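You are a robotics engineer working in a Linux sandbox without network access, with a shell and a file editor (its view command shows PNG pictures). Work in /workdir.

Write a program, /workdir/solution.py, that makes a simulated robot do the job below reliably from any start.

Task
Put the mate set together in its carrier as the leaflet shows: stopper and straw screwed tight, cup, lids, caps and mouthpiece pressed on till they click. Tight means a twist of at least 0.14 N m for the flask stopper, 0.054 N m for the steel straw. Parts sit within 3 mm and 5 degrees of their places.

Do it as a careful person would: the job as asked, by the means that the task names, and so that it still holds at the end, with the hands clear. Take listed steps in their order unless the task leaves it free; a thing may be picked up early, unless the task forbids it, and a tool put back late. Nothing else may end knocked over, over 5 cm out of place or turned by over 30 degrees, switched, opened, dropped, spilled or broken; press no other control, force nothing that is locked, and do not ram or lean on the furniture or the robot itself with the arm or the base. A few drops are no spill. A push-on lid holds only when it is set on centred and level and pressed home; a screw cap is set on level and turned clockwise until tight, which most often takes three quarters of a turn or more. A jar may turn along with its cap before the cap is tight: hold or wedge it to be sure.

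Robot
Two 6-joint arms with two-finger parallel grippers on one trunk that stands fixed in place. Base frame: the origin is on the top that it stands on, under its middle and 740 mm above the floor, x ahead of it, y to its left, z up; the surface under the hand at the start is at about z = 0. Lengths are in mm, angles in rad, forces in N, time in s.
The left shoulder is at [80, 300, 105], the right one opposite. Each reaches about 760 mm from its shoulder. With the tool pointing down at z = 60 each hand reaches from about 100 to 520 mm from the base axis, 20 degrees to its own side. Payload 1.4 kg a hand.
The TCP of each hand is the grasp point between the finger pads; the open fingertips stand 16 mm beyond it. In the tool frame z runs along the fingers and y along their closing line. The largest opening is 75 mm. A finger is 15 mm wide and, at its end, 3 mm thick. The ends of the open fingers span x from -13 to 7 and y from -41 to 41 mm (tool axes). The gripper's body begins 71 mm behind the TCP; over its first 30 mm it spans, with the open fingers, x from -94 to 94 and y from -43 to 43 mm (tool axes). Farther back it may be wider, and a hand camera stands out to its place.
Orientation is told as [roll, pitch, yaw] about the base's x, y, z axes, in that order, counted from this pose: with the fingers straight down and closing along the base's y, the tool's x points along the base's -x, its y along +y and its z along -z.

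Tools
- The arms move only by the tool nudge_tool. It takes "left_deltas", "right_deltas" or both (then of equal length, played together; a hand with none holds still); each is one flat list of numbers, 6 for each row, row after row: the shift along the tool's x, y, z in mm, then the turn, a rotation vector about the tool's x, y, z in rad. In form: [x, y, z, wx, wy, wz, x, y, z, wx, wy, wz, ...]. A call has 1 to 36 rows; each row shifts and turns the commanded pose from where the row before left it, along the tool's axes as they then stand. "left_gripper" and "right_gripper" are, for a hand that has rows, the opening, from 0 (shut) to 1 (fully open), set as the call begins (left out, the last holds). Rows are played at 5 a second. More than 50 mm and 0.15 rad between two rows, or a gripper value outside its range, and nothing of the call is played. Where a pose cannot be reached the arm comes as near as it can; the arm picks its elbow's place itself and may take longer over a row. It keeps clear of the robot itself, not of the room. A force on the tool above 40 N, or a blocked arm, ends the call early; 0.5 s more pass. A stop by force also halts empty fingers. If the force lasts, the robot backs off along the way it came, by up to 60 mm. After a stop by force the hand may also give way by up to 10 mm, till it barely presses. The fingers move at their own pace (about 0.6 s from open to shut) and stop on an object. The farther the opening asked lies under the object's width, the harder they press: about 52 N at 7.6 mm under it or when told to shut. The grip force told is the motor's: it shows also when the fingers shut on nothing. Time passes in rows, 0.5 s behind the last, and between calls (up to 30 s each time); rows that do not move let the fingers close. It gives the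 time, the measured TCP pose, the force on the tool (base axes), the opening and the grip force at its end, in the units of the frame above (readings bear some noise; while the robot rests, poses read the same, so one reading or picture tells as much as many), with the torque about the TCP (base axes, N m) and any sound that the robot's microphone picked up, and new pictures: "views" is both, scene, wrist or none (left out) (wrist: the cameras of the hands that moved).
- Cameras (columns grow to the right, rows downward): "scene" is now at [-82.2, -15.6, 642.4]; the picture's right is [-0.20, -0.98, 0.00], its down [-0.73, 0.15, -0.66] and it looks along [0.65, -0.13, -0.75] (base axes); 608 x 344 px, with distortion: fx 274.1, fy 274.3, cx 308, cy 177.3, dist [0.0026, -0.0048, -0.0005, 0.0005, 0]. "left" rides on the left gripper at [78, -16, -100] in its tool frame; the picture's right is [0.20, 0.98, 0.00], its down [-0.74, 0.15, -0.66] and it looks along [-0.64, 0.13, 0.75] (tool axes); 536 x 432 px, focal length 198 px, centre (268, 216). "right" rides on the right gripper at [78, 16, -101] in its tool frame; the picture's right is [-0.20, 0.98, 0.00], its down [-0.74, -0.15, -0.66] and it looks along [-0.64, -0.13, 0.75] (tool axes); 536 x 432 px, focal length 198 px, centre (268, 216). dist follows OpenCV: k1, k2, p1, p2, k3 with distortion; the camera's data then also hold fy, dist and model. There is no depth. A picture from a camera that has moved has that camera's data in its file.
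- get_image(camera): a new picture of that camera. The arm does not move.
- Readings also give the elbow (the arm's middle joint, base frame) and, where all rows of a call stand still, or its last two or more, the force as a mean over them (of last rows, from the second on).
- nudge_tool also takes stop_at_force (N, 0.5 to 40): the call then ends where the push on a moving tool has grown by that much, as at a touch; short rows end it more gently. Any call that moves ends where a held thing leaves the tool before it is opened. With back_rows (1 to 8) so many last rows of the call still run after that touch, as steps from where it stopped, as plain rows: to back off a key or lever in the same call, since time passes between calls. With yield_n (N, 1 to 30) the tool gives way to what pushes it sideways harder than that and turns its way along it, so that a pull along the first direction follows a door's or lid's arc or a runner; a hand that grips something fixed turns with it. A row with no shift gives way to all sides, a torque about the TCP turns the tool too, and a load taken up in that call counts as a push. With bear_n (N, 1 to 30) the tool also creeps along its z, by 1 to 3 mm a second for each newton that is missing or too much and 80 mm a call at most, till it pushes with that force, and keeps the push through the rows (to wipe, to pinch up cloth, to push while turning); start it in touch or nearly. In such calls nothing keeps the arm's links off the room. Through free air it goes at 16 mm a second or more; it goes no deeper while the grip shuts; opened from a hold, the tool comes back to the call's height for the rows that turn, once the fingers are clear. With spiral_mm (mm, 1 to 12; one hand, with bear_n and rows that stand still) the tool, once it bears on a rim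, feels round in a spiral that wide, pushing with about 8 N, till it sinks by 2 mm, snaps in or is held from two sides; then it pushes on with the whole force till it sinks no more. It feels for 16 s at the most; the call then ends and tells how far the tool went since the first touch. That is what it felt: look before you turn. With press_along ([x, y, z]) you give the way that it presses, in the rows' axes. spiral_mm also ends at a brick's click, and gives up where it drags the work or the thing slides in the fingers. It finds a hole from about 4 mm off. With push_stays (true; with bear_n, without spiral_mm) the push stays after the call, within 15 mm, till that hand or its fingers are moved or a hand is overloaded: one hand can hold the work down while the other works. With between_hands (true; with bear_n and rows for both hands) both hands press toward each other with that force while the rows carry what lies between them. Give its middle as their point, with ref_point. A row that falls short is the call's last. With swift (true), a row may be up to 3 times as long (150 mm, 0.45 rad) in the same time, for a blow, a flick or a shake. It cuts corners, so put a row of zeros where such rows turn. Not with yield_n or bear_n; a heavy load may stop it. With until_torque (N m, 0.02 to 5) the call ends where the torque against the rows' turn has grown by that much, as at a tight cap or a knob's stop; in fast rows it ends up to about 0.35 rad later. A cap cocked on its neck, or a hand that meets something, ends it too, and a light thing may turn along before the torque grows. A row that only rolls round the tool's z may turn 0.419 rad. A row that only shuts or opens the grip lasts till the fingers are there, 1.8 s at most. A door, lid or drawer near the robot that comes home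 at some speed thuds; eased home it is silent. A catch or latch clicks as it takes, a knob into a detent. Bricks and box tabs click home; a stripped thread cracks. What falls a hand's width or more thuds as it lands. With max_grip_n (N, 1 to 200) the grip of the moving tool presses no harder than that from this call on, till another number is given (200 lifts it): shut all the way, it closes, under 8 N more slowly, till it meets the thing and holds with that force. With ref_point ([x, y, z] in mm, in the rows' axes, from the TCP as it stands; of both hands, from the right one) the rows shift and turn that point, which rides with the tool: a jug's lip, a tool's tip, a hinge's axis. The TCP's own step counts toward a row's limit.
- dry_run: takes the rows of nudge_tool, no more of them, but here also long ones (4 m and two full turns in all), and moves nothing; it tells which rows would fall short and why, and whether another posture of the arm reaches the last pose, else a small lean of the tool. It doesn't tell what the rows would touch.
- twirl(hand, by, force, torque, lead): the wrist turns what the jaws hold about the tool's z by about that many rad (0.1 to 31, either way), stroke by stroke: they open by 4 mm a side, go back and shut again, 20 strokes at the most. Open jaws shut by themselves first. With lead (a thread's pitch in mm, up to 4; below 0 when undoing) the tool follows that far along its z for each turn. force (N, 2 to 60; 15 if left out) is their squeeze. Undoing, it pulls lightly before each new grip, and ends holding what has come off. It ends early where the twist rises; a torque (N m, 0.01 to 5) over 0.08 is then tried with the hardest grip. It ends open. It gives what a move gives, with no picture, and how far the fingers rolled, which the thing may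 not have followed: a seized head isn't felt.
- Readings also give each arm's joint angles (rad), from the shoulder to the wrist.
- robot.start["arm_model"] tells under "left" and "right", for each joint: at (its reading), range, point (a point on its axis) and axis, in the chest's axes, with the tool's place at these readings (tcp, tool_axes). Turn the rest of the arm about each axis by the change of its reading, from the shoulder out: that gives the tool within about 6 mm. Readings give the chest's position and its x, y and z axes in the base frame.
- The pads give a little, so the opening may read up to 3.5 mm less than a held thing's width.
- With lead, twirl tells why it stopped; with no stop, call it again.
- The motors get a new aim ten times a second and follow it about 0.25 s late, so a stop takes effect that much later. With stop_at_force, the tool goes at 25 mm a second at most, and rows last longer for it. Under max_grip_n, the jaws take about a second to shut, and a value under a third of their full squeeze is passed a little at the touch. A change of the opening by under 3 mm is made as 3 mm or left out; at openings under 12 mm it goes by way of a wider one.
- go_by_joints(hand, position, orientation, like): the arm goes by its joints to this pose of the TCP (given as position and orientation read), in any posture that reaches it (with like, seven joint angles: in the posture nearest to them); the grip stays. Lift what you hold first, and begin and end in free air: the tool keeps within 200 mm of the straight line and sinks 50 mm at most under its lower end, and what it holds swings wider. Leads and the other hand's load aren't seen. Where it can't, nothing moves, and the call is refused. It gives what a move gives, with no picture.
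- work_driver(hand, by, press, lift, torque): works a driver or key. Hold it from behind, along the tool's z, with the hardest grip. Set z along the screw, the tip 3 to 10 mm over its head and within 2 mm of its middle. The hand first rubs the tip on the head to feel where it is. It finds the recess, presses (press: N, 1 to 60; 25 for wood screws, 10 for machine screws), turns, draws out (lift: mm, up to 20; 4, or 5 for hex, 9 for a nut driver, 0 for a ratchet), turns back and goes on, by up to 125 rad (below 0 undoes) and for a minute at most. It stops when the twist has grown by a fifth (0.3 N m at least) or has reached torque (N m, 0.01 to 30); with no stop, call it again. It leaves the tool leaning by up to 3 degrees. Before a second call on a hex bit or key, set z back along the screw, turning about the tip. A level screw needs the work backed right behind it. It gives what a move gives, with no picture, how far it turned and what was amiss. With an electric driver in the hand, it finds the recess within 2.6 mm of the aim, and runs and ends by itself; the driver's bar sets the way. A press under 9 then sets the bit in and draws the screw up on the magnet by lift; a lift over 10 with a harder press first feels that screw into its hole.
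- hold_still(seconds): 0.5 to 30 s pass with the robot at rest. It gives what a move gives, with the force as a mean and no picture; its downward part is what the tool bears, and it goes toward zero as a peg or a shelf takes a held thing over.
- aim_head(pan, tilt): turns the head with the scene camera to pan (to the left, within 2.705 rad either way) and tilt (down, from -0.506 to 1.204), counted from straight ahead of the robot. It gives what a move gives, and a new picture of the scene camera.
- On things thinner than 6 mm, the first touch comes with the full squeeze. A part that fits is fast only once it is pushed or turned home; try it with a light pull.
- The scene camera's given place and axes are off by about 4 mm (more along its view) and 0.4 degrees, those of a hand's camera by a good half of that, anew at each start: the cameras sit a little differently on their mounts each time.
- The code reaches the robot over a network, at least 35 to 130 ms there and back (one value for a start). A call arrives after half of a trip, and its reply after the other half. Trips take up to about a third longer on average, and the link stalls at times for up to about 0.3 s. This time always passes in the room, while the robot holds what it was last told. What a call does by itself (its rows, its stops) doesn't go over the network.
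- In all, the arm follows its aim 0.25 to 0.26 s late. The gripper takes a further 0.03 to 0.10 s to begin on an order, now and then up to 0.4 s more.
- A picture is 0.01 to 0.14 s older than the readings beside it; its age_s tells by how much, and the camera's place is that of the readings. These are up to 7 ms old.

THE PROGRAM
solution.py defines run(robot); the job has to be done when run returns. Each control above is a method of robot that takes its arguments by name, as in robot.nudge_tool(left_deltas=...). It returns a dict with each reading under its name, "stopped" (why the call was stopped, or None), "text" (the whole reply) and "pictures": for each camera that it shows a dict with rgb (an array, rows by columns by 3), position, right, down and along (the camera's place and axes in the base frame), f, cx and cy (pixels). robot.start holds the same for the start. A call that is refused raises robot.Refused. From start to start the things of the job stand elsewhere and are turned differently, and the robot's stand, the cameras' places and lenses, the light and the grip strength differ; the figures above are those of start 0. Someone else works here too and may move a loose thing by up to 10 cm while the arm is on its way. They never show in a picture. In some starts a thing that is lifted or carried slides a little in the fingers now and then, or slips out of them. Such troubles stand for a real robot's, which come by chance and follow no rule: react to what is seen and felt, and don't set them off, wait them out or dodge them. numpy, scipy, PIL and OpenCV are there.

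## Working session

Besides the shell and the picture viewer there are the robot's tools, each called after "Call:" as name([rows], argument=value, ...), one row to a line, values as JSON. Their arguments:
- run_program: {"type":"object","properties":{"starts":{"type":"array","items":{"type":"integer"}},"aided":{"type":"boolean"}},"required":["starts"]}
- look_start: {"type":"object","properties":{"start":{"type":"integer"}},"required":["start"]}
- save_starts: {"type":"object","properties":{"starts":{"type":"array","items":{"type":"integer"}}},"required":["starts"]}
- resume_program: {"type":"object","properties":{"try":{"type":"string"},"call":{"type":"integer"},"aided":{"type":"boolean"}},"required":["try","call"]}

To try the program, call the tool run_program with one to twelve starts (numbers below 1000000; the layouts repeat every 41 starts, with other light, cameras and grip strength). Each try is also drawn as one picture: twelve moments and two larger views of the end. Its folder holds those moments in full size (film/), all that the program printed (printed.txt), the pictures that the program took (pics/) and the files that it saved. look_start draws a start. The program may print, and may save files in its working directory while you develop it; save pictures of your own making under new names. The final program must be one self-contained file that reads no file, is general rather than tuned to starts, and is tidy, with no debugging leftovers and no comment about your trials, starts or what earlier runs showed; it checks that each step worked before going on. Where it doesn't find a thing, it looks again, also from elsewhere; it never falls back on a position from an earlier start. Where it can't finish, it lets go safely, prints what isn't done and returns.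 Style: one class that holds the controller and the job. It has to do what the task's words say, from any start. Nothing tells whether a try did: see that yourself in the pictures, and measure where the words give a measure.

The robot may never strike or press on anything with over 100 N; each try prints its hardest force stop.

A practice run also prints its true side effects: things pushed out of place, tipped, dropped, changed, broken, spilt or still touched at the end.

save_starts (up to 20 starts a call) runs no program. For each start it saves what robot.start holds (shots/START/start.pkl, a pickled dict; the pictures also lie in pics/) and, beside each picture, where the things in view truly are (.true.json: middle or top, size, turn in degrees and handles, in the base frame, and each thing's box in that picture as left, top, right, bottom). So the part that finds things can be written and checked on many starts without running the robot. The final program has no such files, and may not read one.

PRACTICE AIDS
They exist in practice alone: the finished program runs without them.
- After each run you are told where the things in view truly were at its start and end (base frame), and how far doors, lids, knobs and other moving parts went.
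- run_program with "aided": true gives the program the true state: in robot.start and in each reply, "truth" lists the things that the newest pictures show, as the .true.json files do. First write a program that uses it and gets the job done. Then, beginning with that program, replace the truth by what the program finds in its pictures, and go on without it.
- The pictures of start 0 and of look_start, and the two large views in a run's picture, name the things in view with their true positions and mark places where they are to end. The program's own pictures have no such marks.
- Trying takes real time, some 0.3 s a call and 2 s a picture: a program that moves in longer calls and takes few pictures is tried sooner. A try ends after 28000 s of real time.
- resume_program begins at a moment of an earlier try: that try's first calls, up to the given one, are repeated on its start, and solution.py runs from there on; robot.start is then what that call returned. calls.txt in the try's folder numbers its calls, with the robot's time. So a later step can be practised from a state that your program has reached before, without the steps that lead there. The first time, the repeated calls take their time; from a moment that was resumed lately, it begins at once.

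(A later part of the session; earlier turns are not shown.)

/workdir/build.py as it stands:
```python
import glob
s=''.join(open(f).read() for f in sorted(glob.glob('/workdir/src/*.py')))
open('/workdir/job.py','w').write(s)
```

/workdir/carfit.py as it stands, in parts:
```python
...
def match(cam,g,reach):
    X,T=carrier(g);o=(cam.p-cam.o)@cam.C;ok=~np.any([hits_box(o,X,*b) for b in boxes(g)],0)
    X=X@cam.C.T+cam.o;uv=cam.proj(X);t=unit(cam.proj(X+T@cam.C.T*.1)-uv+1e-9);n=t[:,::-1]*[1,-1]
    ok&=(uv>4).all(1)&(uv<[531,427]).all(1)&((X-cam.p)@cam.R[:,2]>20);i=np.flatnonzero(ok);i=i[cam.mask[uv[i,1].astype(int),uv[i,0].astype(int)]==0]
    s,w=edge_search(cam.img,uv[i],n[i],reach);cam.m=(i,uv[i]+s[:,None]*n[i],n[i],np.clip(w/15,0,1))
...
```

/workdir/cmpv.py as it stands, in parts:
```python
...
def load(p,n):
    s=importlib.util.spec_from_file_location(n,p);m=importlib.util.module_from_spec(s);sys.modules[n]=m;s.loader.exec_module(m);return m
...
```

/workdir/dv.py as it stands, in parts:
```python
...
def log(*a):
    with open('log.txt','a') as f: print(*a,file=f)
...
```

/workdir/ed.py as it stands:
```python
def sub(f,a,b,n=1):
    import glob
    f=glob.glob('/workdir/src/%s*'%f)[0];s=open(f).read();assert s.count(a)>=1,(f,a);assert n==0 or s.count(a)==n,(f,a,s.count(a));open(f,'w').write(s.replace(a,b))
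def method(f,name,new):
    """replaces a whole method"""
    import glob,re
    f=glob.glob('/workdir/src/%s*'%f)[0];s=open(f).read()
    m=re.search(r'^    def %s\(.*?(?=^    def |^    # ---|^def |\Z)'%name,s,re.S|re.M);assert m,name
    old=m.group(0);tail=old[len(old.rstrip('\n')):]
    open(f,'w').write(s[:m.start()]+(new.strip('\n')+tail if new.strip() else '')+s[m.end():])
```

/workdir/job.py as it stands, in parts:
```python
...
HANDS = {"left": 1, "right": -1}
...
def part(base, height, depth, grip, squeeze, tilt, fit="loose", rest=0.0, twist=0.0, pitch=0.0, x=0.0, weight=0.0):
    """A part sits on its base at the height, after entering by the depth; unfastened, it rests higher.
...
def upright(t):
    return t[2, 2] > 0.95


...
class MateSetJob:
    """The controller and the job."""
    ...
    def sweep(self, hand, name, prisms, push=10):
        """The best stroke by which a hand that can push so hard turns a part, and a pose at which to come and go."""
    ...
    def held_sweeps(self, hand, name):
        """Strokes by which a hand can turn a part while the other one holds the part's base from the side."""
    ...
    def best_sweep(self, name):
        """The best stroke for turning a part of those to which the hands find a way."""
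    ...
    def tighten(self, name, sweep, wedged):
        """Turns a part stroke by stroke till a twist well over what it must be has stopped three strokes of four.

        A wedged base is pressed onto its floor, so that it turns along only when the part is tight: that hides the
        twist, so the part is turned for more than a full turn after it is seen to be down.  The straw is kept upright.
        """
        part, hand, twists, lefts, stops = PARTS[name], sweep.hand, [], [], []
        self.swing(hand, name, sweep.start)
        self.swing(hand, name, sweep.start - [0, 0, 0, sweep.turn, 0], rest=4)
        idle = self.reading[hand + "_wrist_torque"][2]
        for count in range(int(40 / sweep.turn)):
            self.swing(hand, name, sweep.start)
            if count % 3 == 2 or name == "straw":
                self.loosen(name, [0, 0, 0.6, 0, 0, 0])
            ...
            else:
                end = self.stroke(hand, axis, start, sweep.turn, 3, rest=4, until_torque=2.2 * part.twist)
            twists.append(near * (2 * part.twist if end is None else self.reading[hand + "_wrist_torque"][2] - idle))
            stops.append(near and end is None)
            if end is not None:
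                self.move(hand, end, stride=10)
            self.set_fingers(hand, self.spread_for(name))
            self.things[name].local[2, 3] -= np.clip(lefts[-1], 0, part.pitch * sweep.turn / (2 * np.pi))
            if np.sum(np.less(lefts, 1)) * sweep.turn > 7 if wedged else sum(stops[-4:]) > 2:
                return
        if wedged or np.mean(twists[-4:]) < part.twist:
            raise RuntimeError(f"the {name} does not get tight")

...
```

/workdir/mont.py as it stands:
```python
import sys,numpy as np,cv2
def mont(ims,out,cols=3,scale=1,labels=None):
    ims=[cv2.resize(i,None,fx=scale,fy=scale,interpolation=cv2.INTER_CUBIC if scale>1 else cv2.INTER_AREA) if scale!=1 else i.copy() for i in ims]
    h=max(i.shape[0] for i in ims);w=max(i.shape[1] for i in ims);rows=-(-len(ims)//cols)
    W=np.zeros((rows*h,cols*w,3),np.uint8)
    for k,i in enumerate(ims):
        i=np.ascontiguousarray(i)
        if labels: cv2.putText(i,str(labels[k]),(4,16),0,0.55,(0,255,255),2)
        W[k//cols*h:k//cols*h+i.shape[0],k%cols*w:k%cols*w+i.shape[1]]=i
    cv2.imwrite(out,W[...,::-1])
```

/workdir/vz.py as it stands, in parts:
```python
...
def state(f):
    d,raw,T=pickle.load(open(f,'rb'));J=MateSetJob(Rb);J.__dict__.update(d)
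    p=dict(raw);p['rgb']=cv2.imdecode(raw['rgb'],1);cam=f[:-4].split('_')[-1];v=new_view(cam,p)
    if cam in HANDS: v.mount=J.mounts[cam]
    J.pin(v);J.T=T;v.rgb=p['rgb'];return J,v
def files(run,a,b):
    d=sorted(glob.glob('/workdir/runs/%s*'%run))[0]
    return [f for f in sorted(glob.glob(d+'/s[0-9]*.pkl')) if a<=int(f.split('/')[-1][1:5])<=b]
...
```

```bash
cd /workdir && cat > tw.py <<'EOF'
"""tw.py PATTERN: true turn of the stopper in the flask from set-on to done, and how the flask was held"""
from vz import *
import re
for d in sorted(glob.glob('/workdir/runs/%s*'%sys.argv[1])):
    if not os.path.exists(d+'/log.txt'): continue
    L=open(d+'/log.txt').read().split('\n');a=b=None
    for l in L:
        m=re.match(r' *(\d+) stopper delivered off \[ *(\S+) +(\S+)',l)
        if m and abs(float(m[2]))<9 and abs(float(m[3]))<9: a=int(m[1])
        m=re.match(r' *(\d+) stopper DONE',l)
        if m: b=int(m[1])
    if not(a and b): continue
    S=[(int(m[2]),float(m[3]),m[1]) for l in L for m in [re.match(r' *\d+ stroke (\S+) push (\d+) F.*T\[.* (\S+) *\] op 3',l)] if m]
    def rel(n):
        for f in files(d.split('/')[-1],n,n+60):
            T=pickle.load(open(f,'rb'))[2]
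            if 'stopper' in T and 'flask' in T: return T['stopper']['yaw'],T['flask']['yaw']
    r0,r1=rel(a),rel(b)
    print(d[-3:],'L%d'%(int(d[-3:])%41),'push',max(s[0] for s in S),S[-1][2],'rel %4d'%(((r0[0]-r0[1])-(r1[0]-r1[1])+180)%360-180),'flask turned %4d'%((r0[1]-r1[1]+30)%360-30),[s[1] for s in S[-6:]] if max(s[0] for s in S)>3 else '')
EOF
python tw.py 04[245]
```

```text
289 L2 push 3 1.6 rel   -3 flask turned    2 
290 L3 push 3 1.6 rel   -3 flask turned    1 
291 L4 push 3 1.6 rel    0 flask turned    4 
292 L5 push 3 0.6 rel   -2 flask turned    6 
293 L6 push 3 1.6 rel   -2 flask turned   26 
294 L7 push 3 1.2 rel   -3 flask turned    3 
295 L8 push 3 1.6 rel   -2 flask turned   24 
296 L9 push 3 1.4 rel   -1 flask turned    5 
297 L10 push 3 1.4 rel   -1 flask turned   17 
298 L11 push 3 1.6 rel   -2 flask turned   16 
299 L12 push 24 0.6 rel    2 flask turned  -22 [0.29, 0.27, 0.24, 0.25, 0.25, 0.25]
300 L13 push 3 1.2 rel   -2 flask turned    2 
301 L14 push 3 1.6 rel   -2 flask turned    4 
302 L15 push 3 1.4 rel   -2 flask turned   10 
303 L16 push 3 1.2 rel   -1 flask turned    6 
304 L17 push 3 1.2 rel   -1 flask turned    3 
305 L18 push 3 1.2 rel   -1 flask turned    4 
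306 L19 push 3 0.8 rel   -1 flask turned    8 
307 L20 push 3 1.0 rel   -2 flask turned   20 
308 L21 push 3 1.6 rel   -3 flask turned    6 
309 L22 push 3 1.6 rel    0 flask turned    7 
310 L23 push 3 1.2 rel    0 flask turned   10 
311 L24 push 3 1.4 rel   -3 flask turned    1 
312 L25 push 3 1.4 rel   -3 flask turned    7 
313 L26 push 3 1.2 rel   -1 flask turned    4 
314 L27 push 3 1.6 rel   -4 flask turned    9 
315 L28 push 3 1.0 rel   -1 flask turned    6 
316 L29 push 3 1.6 rel    0 flask turned    2 
317 L30 push 3 0.8 rel   -2 flask turned    7 
318 L31 push 3 1.6 rel   -1 flask turned   16 
319 L32 push 24 1.6 rel    0 flask turned   85 [0.04, 0.17, 0.18, 0.25, 0.12, 0.12]
320 L33 push 3 1.6 rel   -1 flask turned    5 
321 L34 push 3 1.2 rel   -2 flask turned    7 
322 L35 push 3 1.6 rel   -1 flask turned    4 
323 L36 push 3 1.6 rel   -3 flask turned    4 
352 L24 push 3 1.6 rel   -3 flask turned    8 
```

```bash
cd /workdir; cat > /tmp/h1.py <<'EOF'
import sys; sys.path.insert(0,'/workdir')
from vz import *
for run,a,b in (('045_start319',504,512),('042_start299',0,0)):
    if not a:
        import re
        a=[int(l.split()[0]) for l in open('/workdir/runs/'+run+'/log.txt') if 'stopper delivered' in l][-1]+2;b=a+8
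    J,v=state(files(run,a,b)[0]);J.robot=Rb
    out=[]
    for s in range(8):
        J.rng=np.random.default_rng(s);t0=time.process_time();w=MateSetJob.best_sweep(J,'stopper')
        out.append('%s%.1f%s/%.0fs'%(w.hand[0],w.turn,'h' if w.hold is not None else 'W',time.process_time()-t0))
    print(run,J.things['stopper'].parent,out,[sum(s.turn>0 for s in J.held_sweeps(h,'stopper')) for h in HANDS],[len(J.held_sweeps(h,'stopper')) for h in HANDS])
EOF
python /tmp/h1.py
```

```text
045_start319 flask ['r1.6W/1s', 'r1.6W/1s', 'r1.6W/1s', 'r1.6W/1s', 'r1.6W/1s', 'r1.6W/1s', 'r1.6W/1s', 'r1.6W/1s'] [0, 0] [28, 8]
042_start299 flask ['l0.4W/0s', 'l0.4W/0s', 'l0.4W/0s', 'l0.4W/0s', 'l0.4W/0s', 'l0.4W/0s', 'l0.4W/0s', 'l0.4W/0s'] [0, 0] [0, 1]
```

```bash
cd /workdir && cat > /tmp/e3.py <<'EOF'
from ed import *
sub('60','''        A wedged base is pressed onto its floor, so that it turns along only when the part is tight: that hides the
        twist, so the part is turned for more than a full turn after it is seen to be down.  The straw is kept upright.
''','''        A wedged base is pressed onto its floor and turns along before such a stop, so there the part is turned till
        its twist has been felt, and for more than a full turn after it is seen to be down.  The straw is kept upright.
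''')
sub('60','''            if np.sum(np.less(lefts, 1)) * sweep.turn > 7 if wedged else sum(stops[-4:]) > 2:
                return
''','''            overturned = np.sum(np.less(lefts, 1)) * sweep.turn > 7
            if sum(stops[-4:]) > 2 or (wedged and overturned and max(twists) > part.twist):
                return
''')
EOF
python /tmp/e3.py && python build.py && awk 'length>120' job.py | wc -l; diff final_046.py job.py; python mock.py smoke | cut -c1-100 | tail -2; python mock.py 3 12 | cut -c1-260; grep -n "torque" mock.py | head -5
```

```text
0
2244,2245c2244,2245
<         A wedged base is pressed onto its floor, so that it turns along only when the part is tight: that hides the
<         twist, so the part is turned for more than a full turn after it is seen to be down.  The straw is kept upright.
---
>         A wedged base is pressed onto its floor and turns along before such a stop, so there the part is turned till
>         its twist has been felt, and for more than a full turn after it is seen to be down.  The straw is kept upright.
2277c2277,2278
<             if np.sum(np.less(lefts, 1)) * sweep.turn > 7 if wedged else sum(stops[-4:]) > 2:
---
>             overturned = np.sum(np.less(lefts, 1)) * sweep.turn > 7
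>             if sum(stops[-4:]) > 2 or (wedged and overturned and max(twists) > part.twist):
    12 identify flask 1 views [(67, 0, 0), (25, 90, 17), (-1, 90, -71)]  

3 The mate set is put together.
    sti:R5/13 yti:L2/11 ffl:L6/14 ffi:R3/13 mcu:L3/14 sst:R4/13 (r2.0) sst:R6/13 (l1.6h) yli:R4/13 gli:L2/10 scu:L6/8 mmo:R4/13 yca:R2/14 gca:R4/13 272 2653 calls 10s
12 Setback: the stopper does not get tight.
Setback: the stopper does not get tight.
Setback: the stopper does not get tight.
Setback: the stopper does not get tight.
Setback: the stopper does not get tight.
Setback: the stopper does not get tight.
Setback: the stopper does not get tight.
Setback: the stopper does not get tight.
Setback: the stopper does not get tight.
Not done: stopper (the stopper does not get tight).
    yca:R2/14> sti:R3/13 yti:L7/12 ffl:R5/10 ffi:R3/13 mcu:R3/14 sst:R5/12 (r2.0) sst:L5/14> sst:R7/12 (l0.4W24) [the stopper does not get tight] (l0.4W24) [the stopper does not get tight] (l0.4W24) [the stopper does not get tight] (l0.4W24) [the stopper does 
20:        if 'until_torque' in k: r['stopped']='torque'
```

```bash
cd /workdir && cp job.py solution.py && cp -r src src_final2 && md5sum solution.py
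```

```text
dc703a2ca2cbaaa8c60008b5ebf6bb94  solution.py
```

Call:
run_program(starts=[412,415,418,419,422,423,427,429,433,434,440,442])

```text
start 412: the program ran to its end; ended at 2107 s after 888 calls; force stops 0; side effects: none; picture: runs/048_start412/film.png
truly, at the start (base frame, mm): mate carrier middle [359.0, 87.0, 37.0], turned 101.0 degrees; red flask middle [374.0, 616.0, 93.0], turned -114.0 degrees; yerba tin middle [186.0, 478.0, 50.0], turned 75.0 degrees; sugar tin middle [386.0, -353.0, 39.0], turned 52.0 degrees; wooden mate cup middle [554.0, -199.0, 44.0], turned -176.0 degrees; straw filter middle [523.0, 55.0, 26.0], turned -117.0 degrees; flask stopper middle [216.0, 382.0, 16.0], turned -63.0 degrees; steel flask cup middle [519.0, 513.0, 27.0], turned 150.0 degrees; green pouring lid middle [374.0, 417.0, 21.0], turned 155.0 degrees; green spout cap middle [509.0, 163.0, 9.0], turned 48.0 degrees; yellow pouring lid middle [290.0, -212.0, 21.0], turned 120.0 degrees; yellow spout cap middle [604.0, -263.0, 9.0], turned 150.0 degrees; steel straw middle [403.0, -193.0, 72.0], turned -83.0 degrees; blue mouthpiece middle [409.0, -243.0, 42.0], turned -83.0 degrees; straw holder middle [403.0, -193.0, 20.0], turned 7.0 degrees; leaflet middle [670.0, 147.0, 133.0], turned -91.0 degrees
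truly, at the end (base frame, mm): mate carrier middle [359.0, 88.0, 37.0], turned 101.0 degrees; red flask middle [384.0, -34.0, 107.0], turned 150.0 degrees; yerba tin middle [367.0, 43.0, 64.0], turned -31.0 degrees; sugar tin middle [353.0, 110.0, 53.0], turned 116.0 degrees; wooden mate cup middle [342.0, 178.0, 58.0], turned -142.0 degrees; straw filter middle [330.0, 231.0, 40.0], turned -79.0 degrees; steel flask cup middle [384.0, -34.0, 198.0], turned 81.0 degrees; green pouring lid middle [367.0, 43.0, 128.0], turned 83.0 degrees; green spout cap middle [367.0, 43.0, 145.0], turned 25.0 degrees; yellow pouring lid middle [353.0, 110.0, 106.0], turned 143.0 degrees; yellow spout cap middle [353.0, 110.0, 123.0], turned 165.0 degrees; steel straw middle [330.0, 231.0, 122.0], turned -8.0 degrees; blue mouthpiece middle [330.0, 231.0, 185.0], turned -29.0 degrees
Setback: the steel cup is not where it was.
The mate set is put together.

start 415: the program ran to its end; ended at 2202 s after 1012 calls; force stops 0; side effects: none; picture: runs/048_start415/film.png
truly, at the start (base frame, mm): mate carrier middle [242.0, -209.0, 37.0], turned 93.0 degrees; red flask middle [640.0, 147.0, 93.0], turned 130.0 degrees; yerba tin middle [460.0, 92.0, 50.0], turned -139.0 degrees; sugar tin middle [284.0, -488.0, 39.0], turned -29.0 degrees; wooden mate cup middle [463.0, -334.0, 44.0], turned -43.0 degrees; straw filter middle [411.0, -241.0, 26.0], turned 104.0 degrees; flask stopper middle [408.0, -90.0, 16.0], turned 76.0 degrees; steel flask cup middle [377.0, -175.0, 27.0], turned -53.0 degrees; green pouring lid middle [306.0, 169.0, 21.0], turned -157.0 degrees; green spout cap middle [472.0, -16.0, 9.0], turned 91.0 degrees; yellow pouring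 lid middle [348.0, -318.0, 21.0], turned -169.0 degrees; yellow spout cap middle [589.0, -457.0, 9.0], turned 87.0 degrees; steel straw middle [412.0, -519.0, 72.0], turned -80.0 degrees; blue mouthpiece middle [421.0, -568.0, 42.0], turned -80.0 degrees; straw holder middle [412.0, -519.0, 20.0], turned 10.0 degrees
truly, at the end (base frame, mm): mate carrier middle [242.0, -209.0, 37.0], turned 93.0 degrees; red flask middle [248.0, -333.0, 107.0], turned 77.0 degrees; yerba tin middle [245.0, -256.0, 64.0], turned -123.0 degrees; sugar tin middle [240.0, -185.0, 53.0], turned 59.0 degrees; wooden mate cup middle [237.0, -116.0, 58.0], turned 18.0 degrees; straw filter middle [234.0, -63.0, 40.0], turned 91.0 degrees; steel flask cup middle [248.0, -333.0, 198.0], turned -129.0 degrees; green pouring lid middle [245.0, -256.0, 128.0], turned 96.0 degrees; green spout cap middle [245.0, -256.0, 145.0], turned 35.0 degrees; yellow pouring lid middle [240.0, -185.0, 106.0], turned -53.0 degrees; yellow spout cap middle [240.0, -185.0, 123.0], turned 90.0 degrees; steel straw middle [234.0, -63.0, 122.0], turned 26.0 degrees; blue mouthpiece middle [234.0, -63.0, 185.0], turned 10.0 degrees
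Setback: the sugar tin is not where it was.
The mate set is put together.

start 418: the program ran to its end; ended at 1952 s after 851 calls; force stops 0; side effects: none; picture: runs/048_start418/film.png
truly, at the start (base frame, mm): mate carrier middle [203.0, 35.0, 37.0], turned 123.0 degrees; red flask middle [422.0, 260.0, 93.0], turned -59.0 degrees; yerba tin middle [304.0, 301.0, 50.0], turned -163.0 degrees; sugar tin middle [504.0, -372.0, 39.0], turned -63.0 degrees; wooden mate cup middle [445.0, -45.0, 44.0], turned 116.0 degrees; straw filter middle [264.0, -374.0, 26.0], turned 167.0 degrees; flask stopper middle [418.0, 380.0, 16.0], turned -129.0 degrees; steel flask cup middle [395.0, 154.0, 27.0], turned 24.0 degrees; green pouring lid middle [529.0, 511.0, 21.0], turned 30.0 degrees; green spout cap middle [428.0, 476.0, 9.0], turned 105.0 degrees; yellow pouring lid middle [401.0, -368.0, 21.0], turned 66.0 degrees; yellow spout cap middle [323.0, -323.0, 9.0], turned 88.0 degrees; steel straw middle [437.0, -205.0, 72.0], turned -77.0 degrees; blue mouthpiece middle [448.0, -253.0, 42.0], turned -77.0 degrees; straw holder middle [437.0, -205.0, 20.0], turned 13.0 degrees
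truly, at the end (base frame, mm): mate carrier middle [203.0, 35.0, 37.0], turned 123.0 degrees; red flask middle [269.0, -70.0, 107.0], turned -132.0 degrees; yerba tin middle [228.0, -4.0, 64.0], turned 134.0 degrees; sugar tin middle [190.0, 54.0, 53.0], turned 16.0 degrees; wooden mate cup middle [154.0, 113.0, 58.0], turned 117.0 degrees; straw filter middle [125.0, 159.0, 40.0], turned -59.0 degrees; steel flask cup middle [269.0, -70.0, 198.0], turned -13.0 degrees; green pouring lid middle [228.0, -4.0, 128.0], turned -56.0 degrees; green spout cap middle [228.0, -4.0, 145.0], turned 15.0 degrees; yellow pouring lid middle [190.0, 54.0, 106.0], turned 159.0 degrees; yellow spout cap middle [190.0, 54.0, 123.0], turned 174.0 degrees; steel straw middle [125.0, 159.0, 122.0], turned 0.0 degrees; blue mouthpiece middle [125.0, 159.0, 185.0], turned -1.0 degrees
The mate set is put together.

start 419: the program ran to its end; ended at 2131 s after 962 calls; force stops 0; side effects: none; picture: runs/048_start419/film.png
truly, at the start (base frame, mm): mate carrier middle [279.0, -69.0, 37.0], turned 4.0 degrees; red flask middle [533.0, 65.0, 93.0], turned -115.0 degrees; yerba tin middle [408.0, 236.0, 50.0], turned -62.0 degrees; wooden mate cup middle [636.0, -511.0, 44.0], turned 38.0 degrees; straw filter middle [263.0, -274.0, 26.0], turned -156.0 degrees; flask stopper middle [371.0, -259.0, 16.0], turned -10.0 degrees; steel flask cup middle [311.0, 64.0, 27.0], turned -27.0 degrees; green pouring lid middle [196.0, 320.0, 21.0], turned 100.0 degrees; green spout cap middle [593.0, 181.0, 9.0], turned 29.0 degrees; yellow pouring lid middle [160.0, -226.0, 21.0], turned -145.0 degrees; yellow spout cap middle [393.0, -321.0, 9.0], turned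 -71.0 degrees; steel straw middle [365.0, -495.0, 72.0], turned -91.0 degrees; blue mouthpiece middle [364.0, -545.0, 42.0], turned -91.0 degrees; leaflet middle [615.0, -228.0, 133.0], turned -90.0 degrees; straw holder middle [365.0, -495.0, 20.0], turned -1.0 degrees
truly, at the end (base frame, mm): mate carrier middle [279.0, -69.0, 37.0], turned 4.0 degrees; red flask middle [155.0, -79.0, 107.0], turned -168.0 degrees; yerba tin middle [233.0, -72.0, 64.0], turned -108.0 degrees; sugar tin middle [302.0, -68.0, 53.0], turned 112.0 degrees; wooden mate cup middle [370.0, -62.0, 58.0], turned 39.0 degrees; steel flask cup middle [155.0, -79.0, 198.0], turned -61.0 degrees; green pouring lid middle [233.0, -72.0, 128.0], turned -80.0 degrees; green spout cap middle [233.0, -72.0, 145.0], turned -70.0 degrees; yellow pouring lid middle [302.0, -68.0, 106.0], turned -91.0 degrees; yellow spout cap middle [302.0, -68.0, 123.0], turned -24.0 degrees; steel straw middle [424.0, -58.0, 122.0], turned -14.0 degrees; blue mouthpiece middle [424.0, -58.0, 185.0], turned -19.0 degrees
The mate set is put together.

start 422: the program ran to its end; ended at 2711 s after 1225 calls; force stops 0; side effects: none; picture: runs/048_start422/film.png
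truly, at the start (base frame, mm): mate carrier middle [213.0, -226.0, 37.0], turned 75.0 degrees; red flask middle [424.0, 34.0, 93.0], turned 41.0 degrees; yerba tin middle [259.0, 23.0, 50.0], turned 109.0 degrees; sugar tin middle [370.0, -109.0, 39.0], turned 112.0 degrees; wooden mate cup middle [239.0, -468.0, 44.0], turned 70.0 degrees; straw filter middle [398.0, -171.0, 26.0], turned 120.0 degrees; flask stopper middle [447.0, 265.0, 16.0], turned 23.0 degrees; steel flask cup middle [531.0, 173.0, 27.0], turned 179.0 degrees; green pouring lid middle [415.0, 168.0, 21.0], turned 36.0 degrees; green spout cap middle [349.0, 54.0, 9.0], turned 179.0 degrees; yellow pouring lid middle [474.0, -197.0, 21.0], turned 141.0 degrees; yellow spout cap middle [499.0, -394.0, 9.0], turned -64.0 degrees; steel straw middle [388.0, -492.0, 72.0], turned -96.0 degrees; blue mouthpiece middle [383.0, -542.0, 42.0], turned -96.0 degrees; straw holder middle [388.0, -492.0, 20.0], turned -6.0 degrees
truly, at the end (base frame, mm): mate carrier middle [213.0, -226.0, 37.0], turned 75.0 degrees; red flask middle [181.0, -346.0, 107.0], turned -34.0 degrees; yerba tin middle [200.0, -271.0, 64.0], turned 76.0 degrees; sugar tin middle [219.0, -204.0, 53.0], turned 77.0 degrees; wooden mate cup middle [237.0, -138.0, 58.0], turned 137.0 degrees; straw filter middle [250.0, -85.0, 40.0], turned 74.0 degrees; steel flask cup middle [181.0, -346.0, 198.0], turned 72.0 degrees; green pouring lid middle [200.0, -271.0, 128.0], turned -20.0 degrees; green spout cap middle [200.0, -271.0, 145.0], turned 126.0 degrees; yellow pouring lid middle [219.0, -204.0, 106.0], turned 55.0 degrees; yellow spout cap middle [219.0, -204.0, 123.0], turned -16.0 degrees; steel straw middle [250.0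, -85.0, 122.0], turned 17.0 degrees; blue mouthpiece middle [250.0, -85.0, 185.0], turned -11.0 degrees
The mate set is put together.

start 423: the program ran to its end; ended at 1990 s after 874 calls; force stops 0; side effects: none; picture: runs/048_start423/film.png
truly, at the start (base frame, mm): mate carrier middle [262.0, -106.0, 37.0], turned 86.0 degrees; red flask middle [218.0, 199.0, 93.0], turned -132.0 degrees; yerba tin middle [380.0, 206.0, 50.0], turned 5.0 degrees; sugar tin middle [525.0, -360.0, 39.0], turned 41.0 degrees; wooden mate cup middle [493.0, -151.0, 44.0], turned -157.0 degrees; straw filter middle [377.0, -20.0, 26.0], turned 65.0 degrees; flask stopper middle [390.0, 326.0, 16.0], turned -52.0 degrees; steel flask cup middle [507.0, 133.0, 27.0], turned -147.0 degrees; green pouring lid middle [517.0, 392.0, 21.0], turned -162.0 degrees; green spout cap middle [534.0, 225.0, 9.0], turned -25.0 degrees; yellow pouring lid middle [490.0, -6.0, 21.0], turned -110.0 degrees; yellow spout cap middle [405.0, -454.0, 9.0], turned 37.0 degrees; steel straw middle [426.0, -293.0, 72.0], turned -91.0 degrees; blue mouthpiece middle [424.0, -339.0, 42.0], turned -92.0 degrees; straw holder middle [426.0, -289.0, 20.0], turned -2.0 degrees; leaflet middle [670.0, 4.0, 133.0], turned -92.0 degrees
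truly, at the end (base frame, mm): mate carrier middle [262.0, -107.0, 37.0], turned 86.0 degrees; red flask middle [251.0, -230.0, 107.0], turned 165.0 degrees; yerba tin middle [259.0, -152.0, 64.0], turned -23.0 degrees; sugar tin middle [264.0, -83.0, 53.0], turned 85.0 degrees; wooden mate cup middle [268.0, -15.0, 58.0], turned -122.0 degrees; straw filter middle [273.0, 39.0, 40.0], turned 84.0 degrees; steel flask cup middle [251.0, -230.0, 198.0], turned -172.0 degrees; green pouring lid middle [259.0, -152.0, 128.0], turned 108.0 degrees; green spout cap middle [259.0, -152.0, 145.0], turned -83.0 degrees; yellow pouring lid middle [264.0, -83.0, 106.0], turned -137.0 degrees; yellow spout cap middle [264.0, -83.0, 123.0], turned 108.0 degrees; steel straw middle [273.0, 39.0, 122.0], turned -25.0 degrees; blue mouthpiece middle [273.0, 39.0, 185.0], turned -28.0 degrees
Setback: the flask slipped out of the fingers.
The mate set is put together.

start 427: the program ran to its end; ended at 1957 s after 892 calls; force stops 0; side effects: none; picture: runs/048_start427/film.png
truly, at the start (base frame, mm): mate carrier middle [205.0, -50.0, 37.0], turned 84.0 degrees; red flask middle [340.0, 28.0, 93.0], turned -16.0 degrees; yerba tin middle [412.0, 397.0, 50.0], turned 136.0 degrees; sugar tin middle [231.0, -493.0, 39.0], turned 0.0 degrees; wooden mate cup middle [172.0, -339.0, 44.0], turned -38.0 degrees; straw filter middle [372.0, -553.0, 26.0], turned 33.0 degrees; flask stopper middle [373.0, -153.0, 16.0], turned 73.0 degrees; steel flask cup middle [342.0, -307.0, 27.0], turned 11.0 degrees; green pouring lid middle [408.0, 240.0, 21.0], turned 12.0 degrees; green spout cap middle [455.0, 90.0, 9.0], turned 62.0 degrees; yellow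 pouring lid middle [345.0, -492.0, 21.0], turned -93.0 degrees; yellow spout cap middle [540.0, -516.0, 9.0], turned 70.0 degrees; steel straw middle [466.0, -366.0, 72.0], turned -81.0 degrees; blue mouthpiece middle [474.0, -416.0, 42.0], turned -81.0 degrees; straw holder middle [466.0, -366.0, 20.0], turned 9.0 degrees
truly, at the end (base frame, mm): mate carrier middle [205.0, -50.0, 37.0], turned 84.0 degrees; red flask middle [191.0, -173.0, 107.0], turned -51.0 degrees; yerba tin middle [199.0, -95.0, 64.0], turned 49.0 degrees; sugar tin middle [208.0, -26.0, 53.0], turned 110.0 degrees; wooden mate cup middle [216.0, 42.0, 58.0], turned 103.0 degrees; straw filter middle [222.0, 95.0, 40.0], turned 83.0 degrees; steel flask cup middle [191.0, -173.0, 198.0], turned 56.0 degrees; green pouring lid middle [199.0, -95.0, 128.0], turned -49.0 degrees; green spout cap middle [199.0, -95.0, 145.0], turned 7.0 degrees; yellow pouring lid middle [208.0, -26.0, 106.0], turned 3.0 degrees; yellow spout cap middle [208.0, -26.0, 123.0], turned 156.0 degrees; steel straw middle [222.0, 95.0, 122.0], turned 32.0 degrees; blue mouthpiece middle [222.0, 95.0, 185.0], turned 0.0 degrees
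Setback: no way to bring the mate cup to its place.
The mate set is put together.

start 429: the program ran to its end; ended at 2178 s after 984 calls; force stops 0; side effects: none; picture: runs/048_start429/film.png
truly, at the start (base frame, mm): mate carrier middle [217.0, -138.0, 37.0], turned 88.0 degrees; red flask middle [559.0, 242.0, 93.0], turned -133.0 degrees; yerba tin middle [447.0, 207.0, 50.0], turned -111.0 degrees; sugar tin middle [216.0, -449.0, 39.0], turned 128.0 degrees; wooden mate cup middle [607.0, -403.0, 44.0], turned 41.0 degrees; straw filter middle [450.0, -120.0, 26.0], turned 111.0 degrees; flask stopper middle [219.0, 346.0, 16.0], turned 38.0 degrees; steel flask cup middle [363.0, 108.0, 27.0], turned -145.0 degrees; green pouring lid middle [243.0, 245.0, 21.0], turned -145.0 degrees; green spout cap middle [519.0, -111.0, 9.0], turned 0.0 degrees; yellow pouring lid middle [626.0, -527.0, 21.0], turned 156.0 degrees; yellow spout cap middle [368.0, -426.0, 9.0], turned 60.0 degrees; steel straw middle [469.0, -334.0, 72.0], turned -83.0 degrees; blue mouthpiece middle [476.0, -384.0, 42.0], turned -83.0 degrees; straw holder middle [469.0, -334.0, 20.0], turned 7.0 degrees
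truly, at the end (base frame, mm): mate carrier middle [217.0, -138.0, 37.0], turned 88.0 degrees; red flask middle [212.0, -262.0, 107.0], turned 158.0 degrees; yerba tin middle [216.0, -183.0, 64.0], turned -171.0 degrees; sugar tin middle [218.0, -114.0, 53.0], turned -116.0 degrees; wooden mate cup middle [220.0, -45.0, 58.0], turned 86.0 degrees; straw filter middle [221.0, 8.0, 40.0], turned 86.0 degrees; steel flask cup middle [212.0, -262.0, 198.0], turned 152.0 degrees; green pouring lid middle [216.0, -183.0, 128.0], turned 124.0 degrees; green spout cap middle [216.0, -183.0, 145.0], turned -30.0 degrees; yellow pouring lid middle [218.0, -114.0, 106.0], turned 170.0 degrees; yellow spout cap middle [218.0, -114.0, 123.0], turned 131.0 degrees; steel straw middle [221.0, 8.0, 122.0], turned 15.0 degrees; blue mouthpiece middle [221.0, 8.0, 185.0], turned -9.0 degrees
The mate set is put together.

start 433: the program ran to its end; ended at 4462 s after 1544 calls; force stops 0; side effects: none; picture: runs/048_start433/film.png
truly, at the start (base frame, mm): mate carrier middle [212.0, -311.0, 37.0], turned -86.0 degrees; red flask middle [514.0, -140.0, 93.0], turned 108.0 degrees; yerba tin middle [500.0, 179.0, 50.0], turned 50.0 degrees; sugar tin middle [398.0, -463.0, 39.0], turned -84.0 degrees; wooden mate cup middle [346.0, -225.0, 44.0], turned 99.0 degrees; straw filter middle [548.0, -611.0, 26.0], turned 20.0 degrees; flask stopper middle [344.0, -348.0, 16.0], turned 91.0 degrees; steel flask cup middle [352.0, -117.0, 27.0], turned 69.0 degrees; green pouring lid middle [521.0, 46.0, 21.0], turned -126.0 degrees; green spout cap middle [272.0, -83.0, 9.0], turned 129.0 degrees; yellow pouring lid middle [540.0, -720.0, 21.0],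 turned -138.0 degrees; yellow spout cap middle [465.0, -558.0, 9.0], turned 47.0 degrees; steel straw middle [479.0, -420.0, 72.0], turned -89.0 degrees; blue mouthpiece middle [480.0, -470.0, 42.0], turned -89.0 degrees; straw holder middle [479.0, -420.0, 20.0], turned 1.0 degrees
truly, at the end (base frame, mm): mate carrier middle [201.0, -313.0, 37.0], turned -84.0 degrees; red flask middle [189.0, -190.0, 107.0], turned 89.0 degrees; yerba tin middle [196.0, -267.0, 64.0], turned -9.0 degrees; sugar tin middle [203.0, -338.0, 53.0], turned -115.0 degrees; wooden mate cup middle [211.0, -404.0, 58.0], turned 64.0 degrees; straw filter middle [216.0, -459.0, 40.0], turned 95.0 degrees; steel flask cup middle [189.0, -190.0, 198.0], turned 61.0 degrees; green pouring lid middle [196.0, -267.0, 128.0], turned -141.0 degrees; green spout cap middle [272.0, -83.0, 9.0], turned 129.0 degrees; yellow pouring lid middle [203.0, -338.0, 106.0], turned -140.0 degrees; yellow spout cap middle [465.0, -558.0, 9.0], turned 47.0 degrees; steel straw middle [216.0, -459.0, 122.0], turned -105.0 degrees; blue mouthpiece middle [480.0, -470.0, 42.0], turned -89.0 degrees
Setback: the mate cup is not where it was.
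Setback: the steel cup does not go into its place.
Setback: the left hand was stopped short of its place.
Setback: the steel cup is not to be found.
Setback: the steel cup is not to be found.
Setback: the steel cup is not to be found.
Setback: the steel cup is not to be found.
Setback: the steel cup is not to be found.
Setback: the steel cup is not to be found.
Setback: the steel cup is not to be found.
Not done: steel cup, mouthpiece, yellow cap, green cap (the steel cup is not to be found).

start 434: the program ran to its end; ended at 2332 s after 1010 calls; force stops 0; side effects: none; picture: runs/048_start434/film.png
truly, at the start (base frame, mm): mate carrier middle [261.0, -81.0, 37.0], turned 99.0 degrees; red flask middle [610.0, 137.0, 31.0], turned -112.0 degrees; yerba tin middle [418.0, 61.0, 50.0], turned 92.0 degrees; sugar tin middle [209.0, -522.0, 39.0], turned 43.0 degrees; wooden mate cup middle [418.0, -491.0, 44.0], turned -170.0 degrees; straw filter middle [518.0, -463.0, 26.0], turned -177.0 degrees; flask stopper middle [376.0, 197.0, 16.0], turned 121.0 degrees; steel flask cup middle [464.0, -143.0, 27.0], turned -73.0 degrees; green pouring lid middle [495.0, -44.0, 21.0], turned -16.0 degrees; green spout cap middle [401.0, -61.0, 9.0], turned -173.0 degrees; yellow pouring lid middle [544.0, -578.0, 21.0], turned 136.0 degrees; yellow spout cap middle [346.0, -312.0, 9.0], turned -80.0 degrees; steel straw middle [468.0, -326.0, 72.0], turned -110.0 degrees; blue mouthpiece middle [451.0, -373.0, 42.0], turned -110.0 degrees; straw holder middle [468.0, -326.0, 20.0], turned -20.0 degrees
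truly, at the end (base frame, mm): mate carrier middle [261.0, -81.0, 37.0], turned 99.0 degrees; red flask middle [280.0, -204.0, 107.0], turned 45.0 degrees; yerba tin middle [268.0, -127.0, 64.0], turned 61.0 degrees; sugar tin middle [258.0, -58.0, 53.0], turned 150.0 degrees; wooden mate cup middle [247.0, 9.0, 58.0], turned -71.0 degrees; straw filter middle [238.0, 63.0, 40.0], turned -82.0 degrees; steel flask cup middle [280.0, -204.0, 198.0], turned -37.0 degrees; green pouring lid middle [268.0, -127.0, 128.0], turned -42.0 degrees; green spout cap middle [268.0, -127.0, 145.0], turned -179.0 degrees; yellow pouring lid middle [258.0, -58.0, 106.0], turned -118.0 degrees; yellow spout cap middle [258.0, -58.0, 123.0], turned -50.0 degrees; steel straw middle [238.0, 63.0, 122.0], turned -20.0 degrees; blue mouthpiece middle [238.0, 63.0, 185.0], turned -40.0 degrees
Setback: a thing was moved.
Setback: the flask is not where it was.
The mate set is put together.

start 440: the program ran to its end; ended at 1892 s after 869 calls; force stops 0; side effects: none; picture: runs/048_start440/film.png
truly, at the start (base frame, mm): mate carrier middle [187.0, 80.0, 37.0], turned -86.0 degrees; red flask middle [360.0, 247.0, 93.0], turned -90.0 degrees; yerba tin middle [600.0, 530.0, 50.0], turned -11.0 degrees; sugar tin middle [344.0, 59.0, 39.0], turned -10.0 degrees; wooden mate cup middle [389.0, -327.0, 44.0], turned -101.0 degrees; straw filter middle [269.0, -183.0, 26.0], turned 57.0 degrees; flask stopper middle [434.0, -20.0, 16.0], turned 147.0 degrees; steel flask cup middle [458.0, 338.0, 27.0], turned -2.0 degrees; green pouring lid middle [336.0, 400.0, 21.0], turned 43.0 degrees; green spout cap middle [280.0, 192.0, 9.0], turned 89.0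 degrees; yellow pouring lid middle [523.0, -196.0, 21.0], turned -70.0 degrees; yellow spout cap middle [360.0, -19.0, 9.0], turned 84.0 degrees; steel straw middle [434.0, -169.0, 72.0], turned -102.0 degrees; blue mouthpiece middle [424.0, -218.0, 42.0], turned -102.0 degrees; straw holder middle [434.0, -169.0, 20.0], turned -12.0 degrees; leaflet middle [625.0, 78.0, 133.0], turned -97.0 degrees
truly, at the end (base frame, mm): mate carrier middle [187.0, 80.0, 37.0], turned -86.0 degrees; red flask middle [178.0, 204.0, 107.0], turned -124.0 degrees; yerba tin middle [184.0, 125.0, 64.0], turned -133.0 degrees; sugar tin middle [188.0, 55.0, 53.0], turned -35.0 degrees; wooden mate cup middle [194.0, -13.0, 58.0], turned -33.0 degrees; straw filter middle [197.0, -66.0, 40.0], turned 91.0 degrees; steel flask cup middle [178.0, 204.0, 198.0], turned -49.0 degrees; green pouring lid middle [184.0, 125.0, 128.0], turned -30.0 degrees; green spout cap middle [184.0, 125.0, 145.0], turned 74.0 degrees; yellow pouring lid middle [188.0, 55.0, 106.0], turned 10.0 degrees; yellow spout cap middle [188.0, 55.0, 123.0], turned 88.0 degrees; steel straw middle [197.0, -66.0, 122.0], turned -30.0 degrees; blue mouthpiece middle [197.0, -66.0, 185.0], turned -56.0 degrees
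Setback: the mate cup is not where it was.
The mate set is put together.

start 442: the program ran to its end; ended at 2626 s after 1210 calls; force stops 0; side effects: none; picture: runs/048_start442/film.png
truly, at the start (base frame, mm): mate carrier middle [251.0, -238.0, 37.0], turned 99.0 degrees; red flask middle [340.0, 117.0, 93.0], turned 14.0 degrees; yerba tin middle [417.0, -41.0, 50.0], turned -151.0 degrees; sugar tin middle [444.0, -648.0, 39.0], turned -86.0 degrees; wooden mate cup middle [394.0, -285.0, 44.0], turned -176.0 degrees; straw filter middle [213.0, -503.0, 26.0], turned 11.0 degrees; flask stopper middle [481.0, 85.0, 16.0], turned -141.0 degrees; steel flask cup middle [458.0, -176.0, 27.0], turned -23.0 degrees; green pouring lid middle [498.0, 183.0, 21.0], turned 41.0 degrees; green spout cap middle [430.0, 29.0, 9.0], turned 1.0 degrees; yellow pouring lid middle [477.0, -294.0, 21.0], turned 31.0 degrees; yellow spout cap middle [346.0, -494.0, 9.0], turned 64.0 degrees; steel straw middle [447.0, -447.0, 72.0], turned -107.0 degrees; blue mouthpiece middle [433.0, -495.0, 42.0], turned -107.0 degrees; straw holder middle [447.0, -447.0, 20.0], turned -17.0 degrees
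truly, at the end (base frame, mm): mate carrier middle [251.0, -239.0, 37.0], turned 99.0 degrees; red flask middle [270.0, -362.0, 107.0], turned -89.0 degrees; yerba tin middle [258.0, -285.0, 64.0], turned 143.0 degrees; sugar tin middle [248.0, -215.0, 53.0], turned -42.0 degrees; wooden mate cup middle [238.0, -148.0, 58.0], turned -93.0 degrees; straw filter middle [229.0, -94.0, 40.0], turned 96.0 degrees; steel flask cup middle [270.0, -362.0, 198.0], turned -61.0 degrees; green pouring lid middle [258.0, -285.0, 128.0], turned -14.0 degrees; green spout cap middle [258.0, -285.0, 145.0], turned -71.0 degrees; yellow pouring lid middle [248.0, -215.0, 106.0], turned 89.0 degrees; yellow spout cap middle [248.0, -215.0, 123.0], turned 100.0 degrees; steel straw middle [229.0, -94.0, 122.0], turned -15.0 degrees; blue mouthpiece middle [229.0, -94.0, 185.0], turned -27.0 degrees
Setback: the flask slipped out of the fingers.
Setback: the flask slipped out of the fingers.
The mate set is put together.
```

```bash
cd /workdir
grep "go_by_joints" runs/048_start433/calls.txt | tr '\n' ';'; echo; grep "aim_head" runs/048_start433/calls.txt | awk '$1>600{printf "%s ",$1}' | cut -c1-300
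```

```text
386 929.7 s go_by_joints;392 938.5 s go_by_joints;398 946.6 s go_by_joints;544 1279.1 s go_by_joints;549 1285.7 s go_by_joints;556 1296.1 s go_by_joints;977 2186.0 s go_by_joints;982 2197.5 s go_by_joints;
603 633 677 724 756 787 818 849 882 886 898 899 902 903 912 916 929 960 985 986 989 990 999 1000 1074 1077 1078 1149 1151 1152 1222 1224 1225 1307 1308 1310 1311 1319 1320 1384 1386 1387 1462 1463 1465 1466 1472 1473 
```

View /workdir/runs/048_start433/film.png

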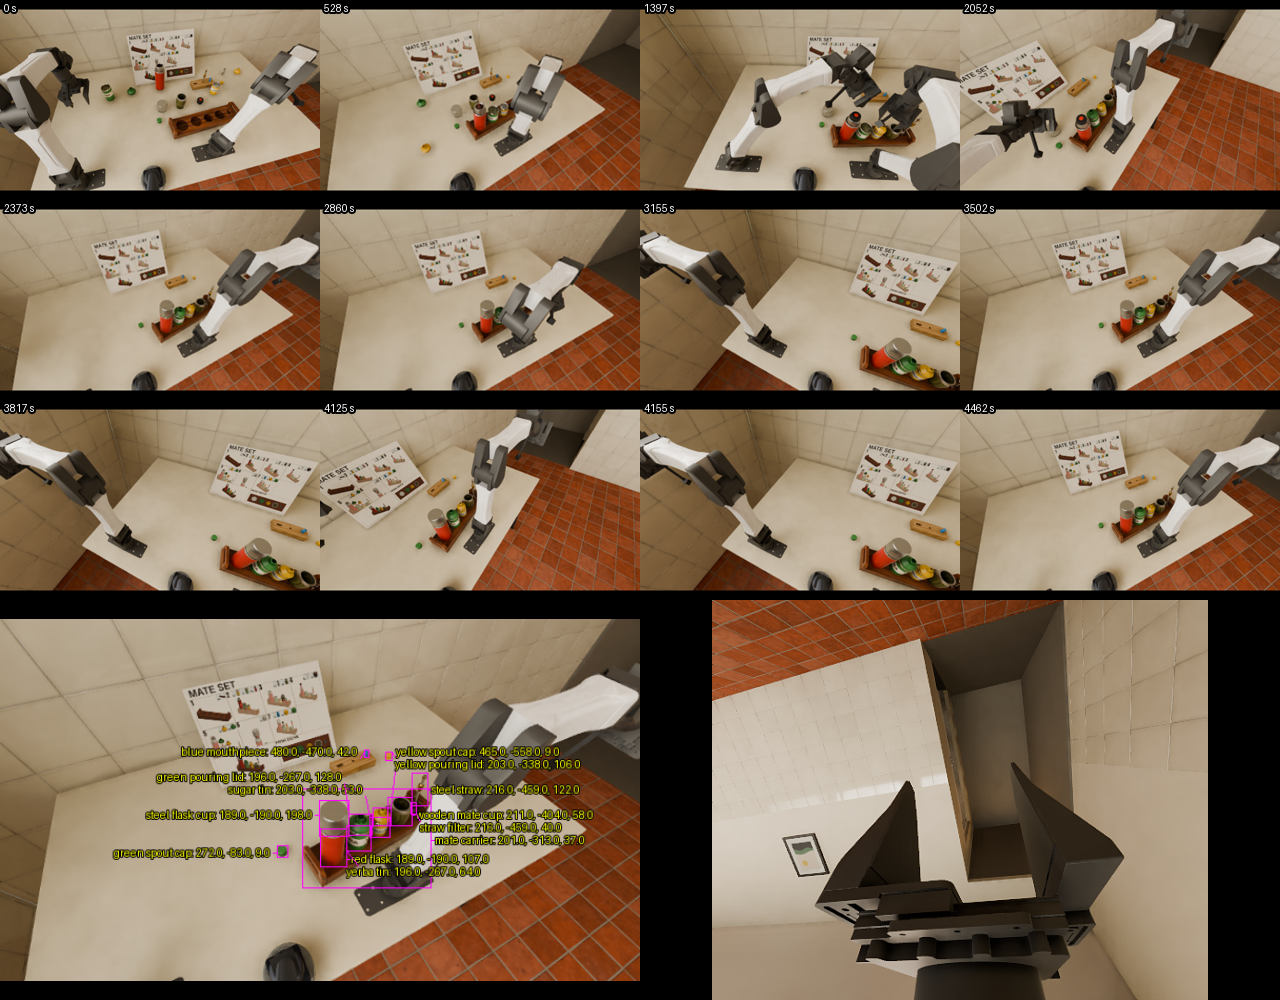

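```bash
cd /workdir && python - <<'EOF'
import glob,cv2,numpy as np
from mont import mont
F=[f for f in sorted(glob.glob('runs/048_start433/pics/*.png'),key=lambda f:int(f.split('/')[-1].split('_')[0])) if 945<=int(f.split('/')[-1].split('_')[0])<=986]
print([f.split('/')[-1][:-4] for f in F])
F=[f for f in F if 'right' not in f][-15:]
ims=[]
for f in F:
    im=cv2.imread(f)[:,:,::-1]
    im=cv2.resize(im[0:330,90:446] if 'scene' not in f else im[:,100:470],(270,250))
    ims.append(im)
mont(ims,'v/a.png',5,1,[f.split('/')[-1][:-4] for f in F])
EOF
sed -n 960,986p runs/048_start433/calls.txt | awk '{printf "%s:%s%s ", $1,$2,($4=="nudge_tool"?"":"("$4")")}'
```

```text
['948_left', '950_scene', '951_scene', '954_scene', '955_scene', '957_right', '959_right', '963_left', '964_scene', '967_left', '968_scene', '972_left', '975_left', '978_left', '980_left', '981_scene', '985_left']
960:2149.4(aim_head) 961:2152.1 962:2154.3 963:2156.6 964:2158.8 965:2159.6 966:2162.3 967:2164.6 968:2166.8 969:2169.1 970:2169.9 971:2174.0 972:2176.2 973:2178.5 974:2180.7 975:2181.6 976:2185.2 977:2186.0(go_by_joints) 978:2187.1 979:2192.4 980:2194.4 981:2196.7 982:2197.5(go_by_joints) 983:2198.8 984:2201.6 985:2203.1(aim_head) 986:2205.2(aim_head) 
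```

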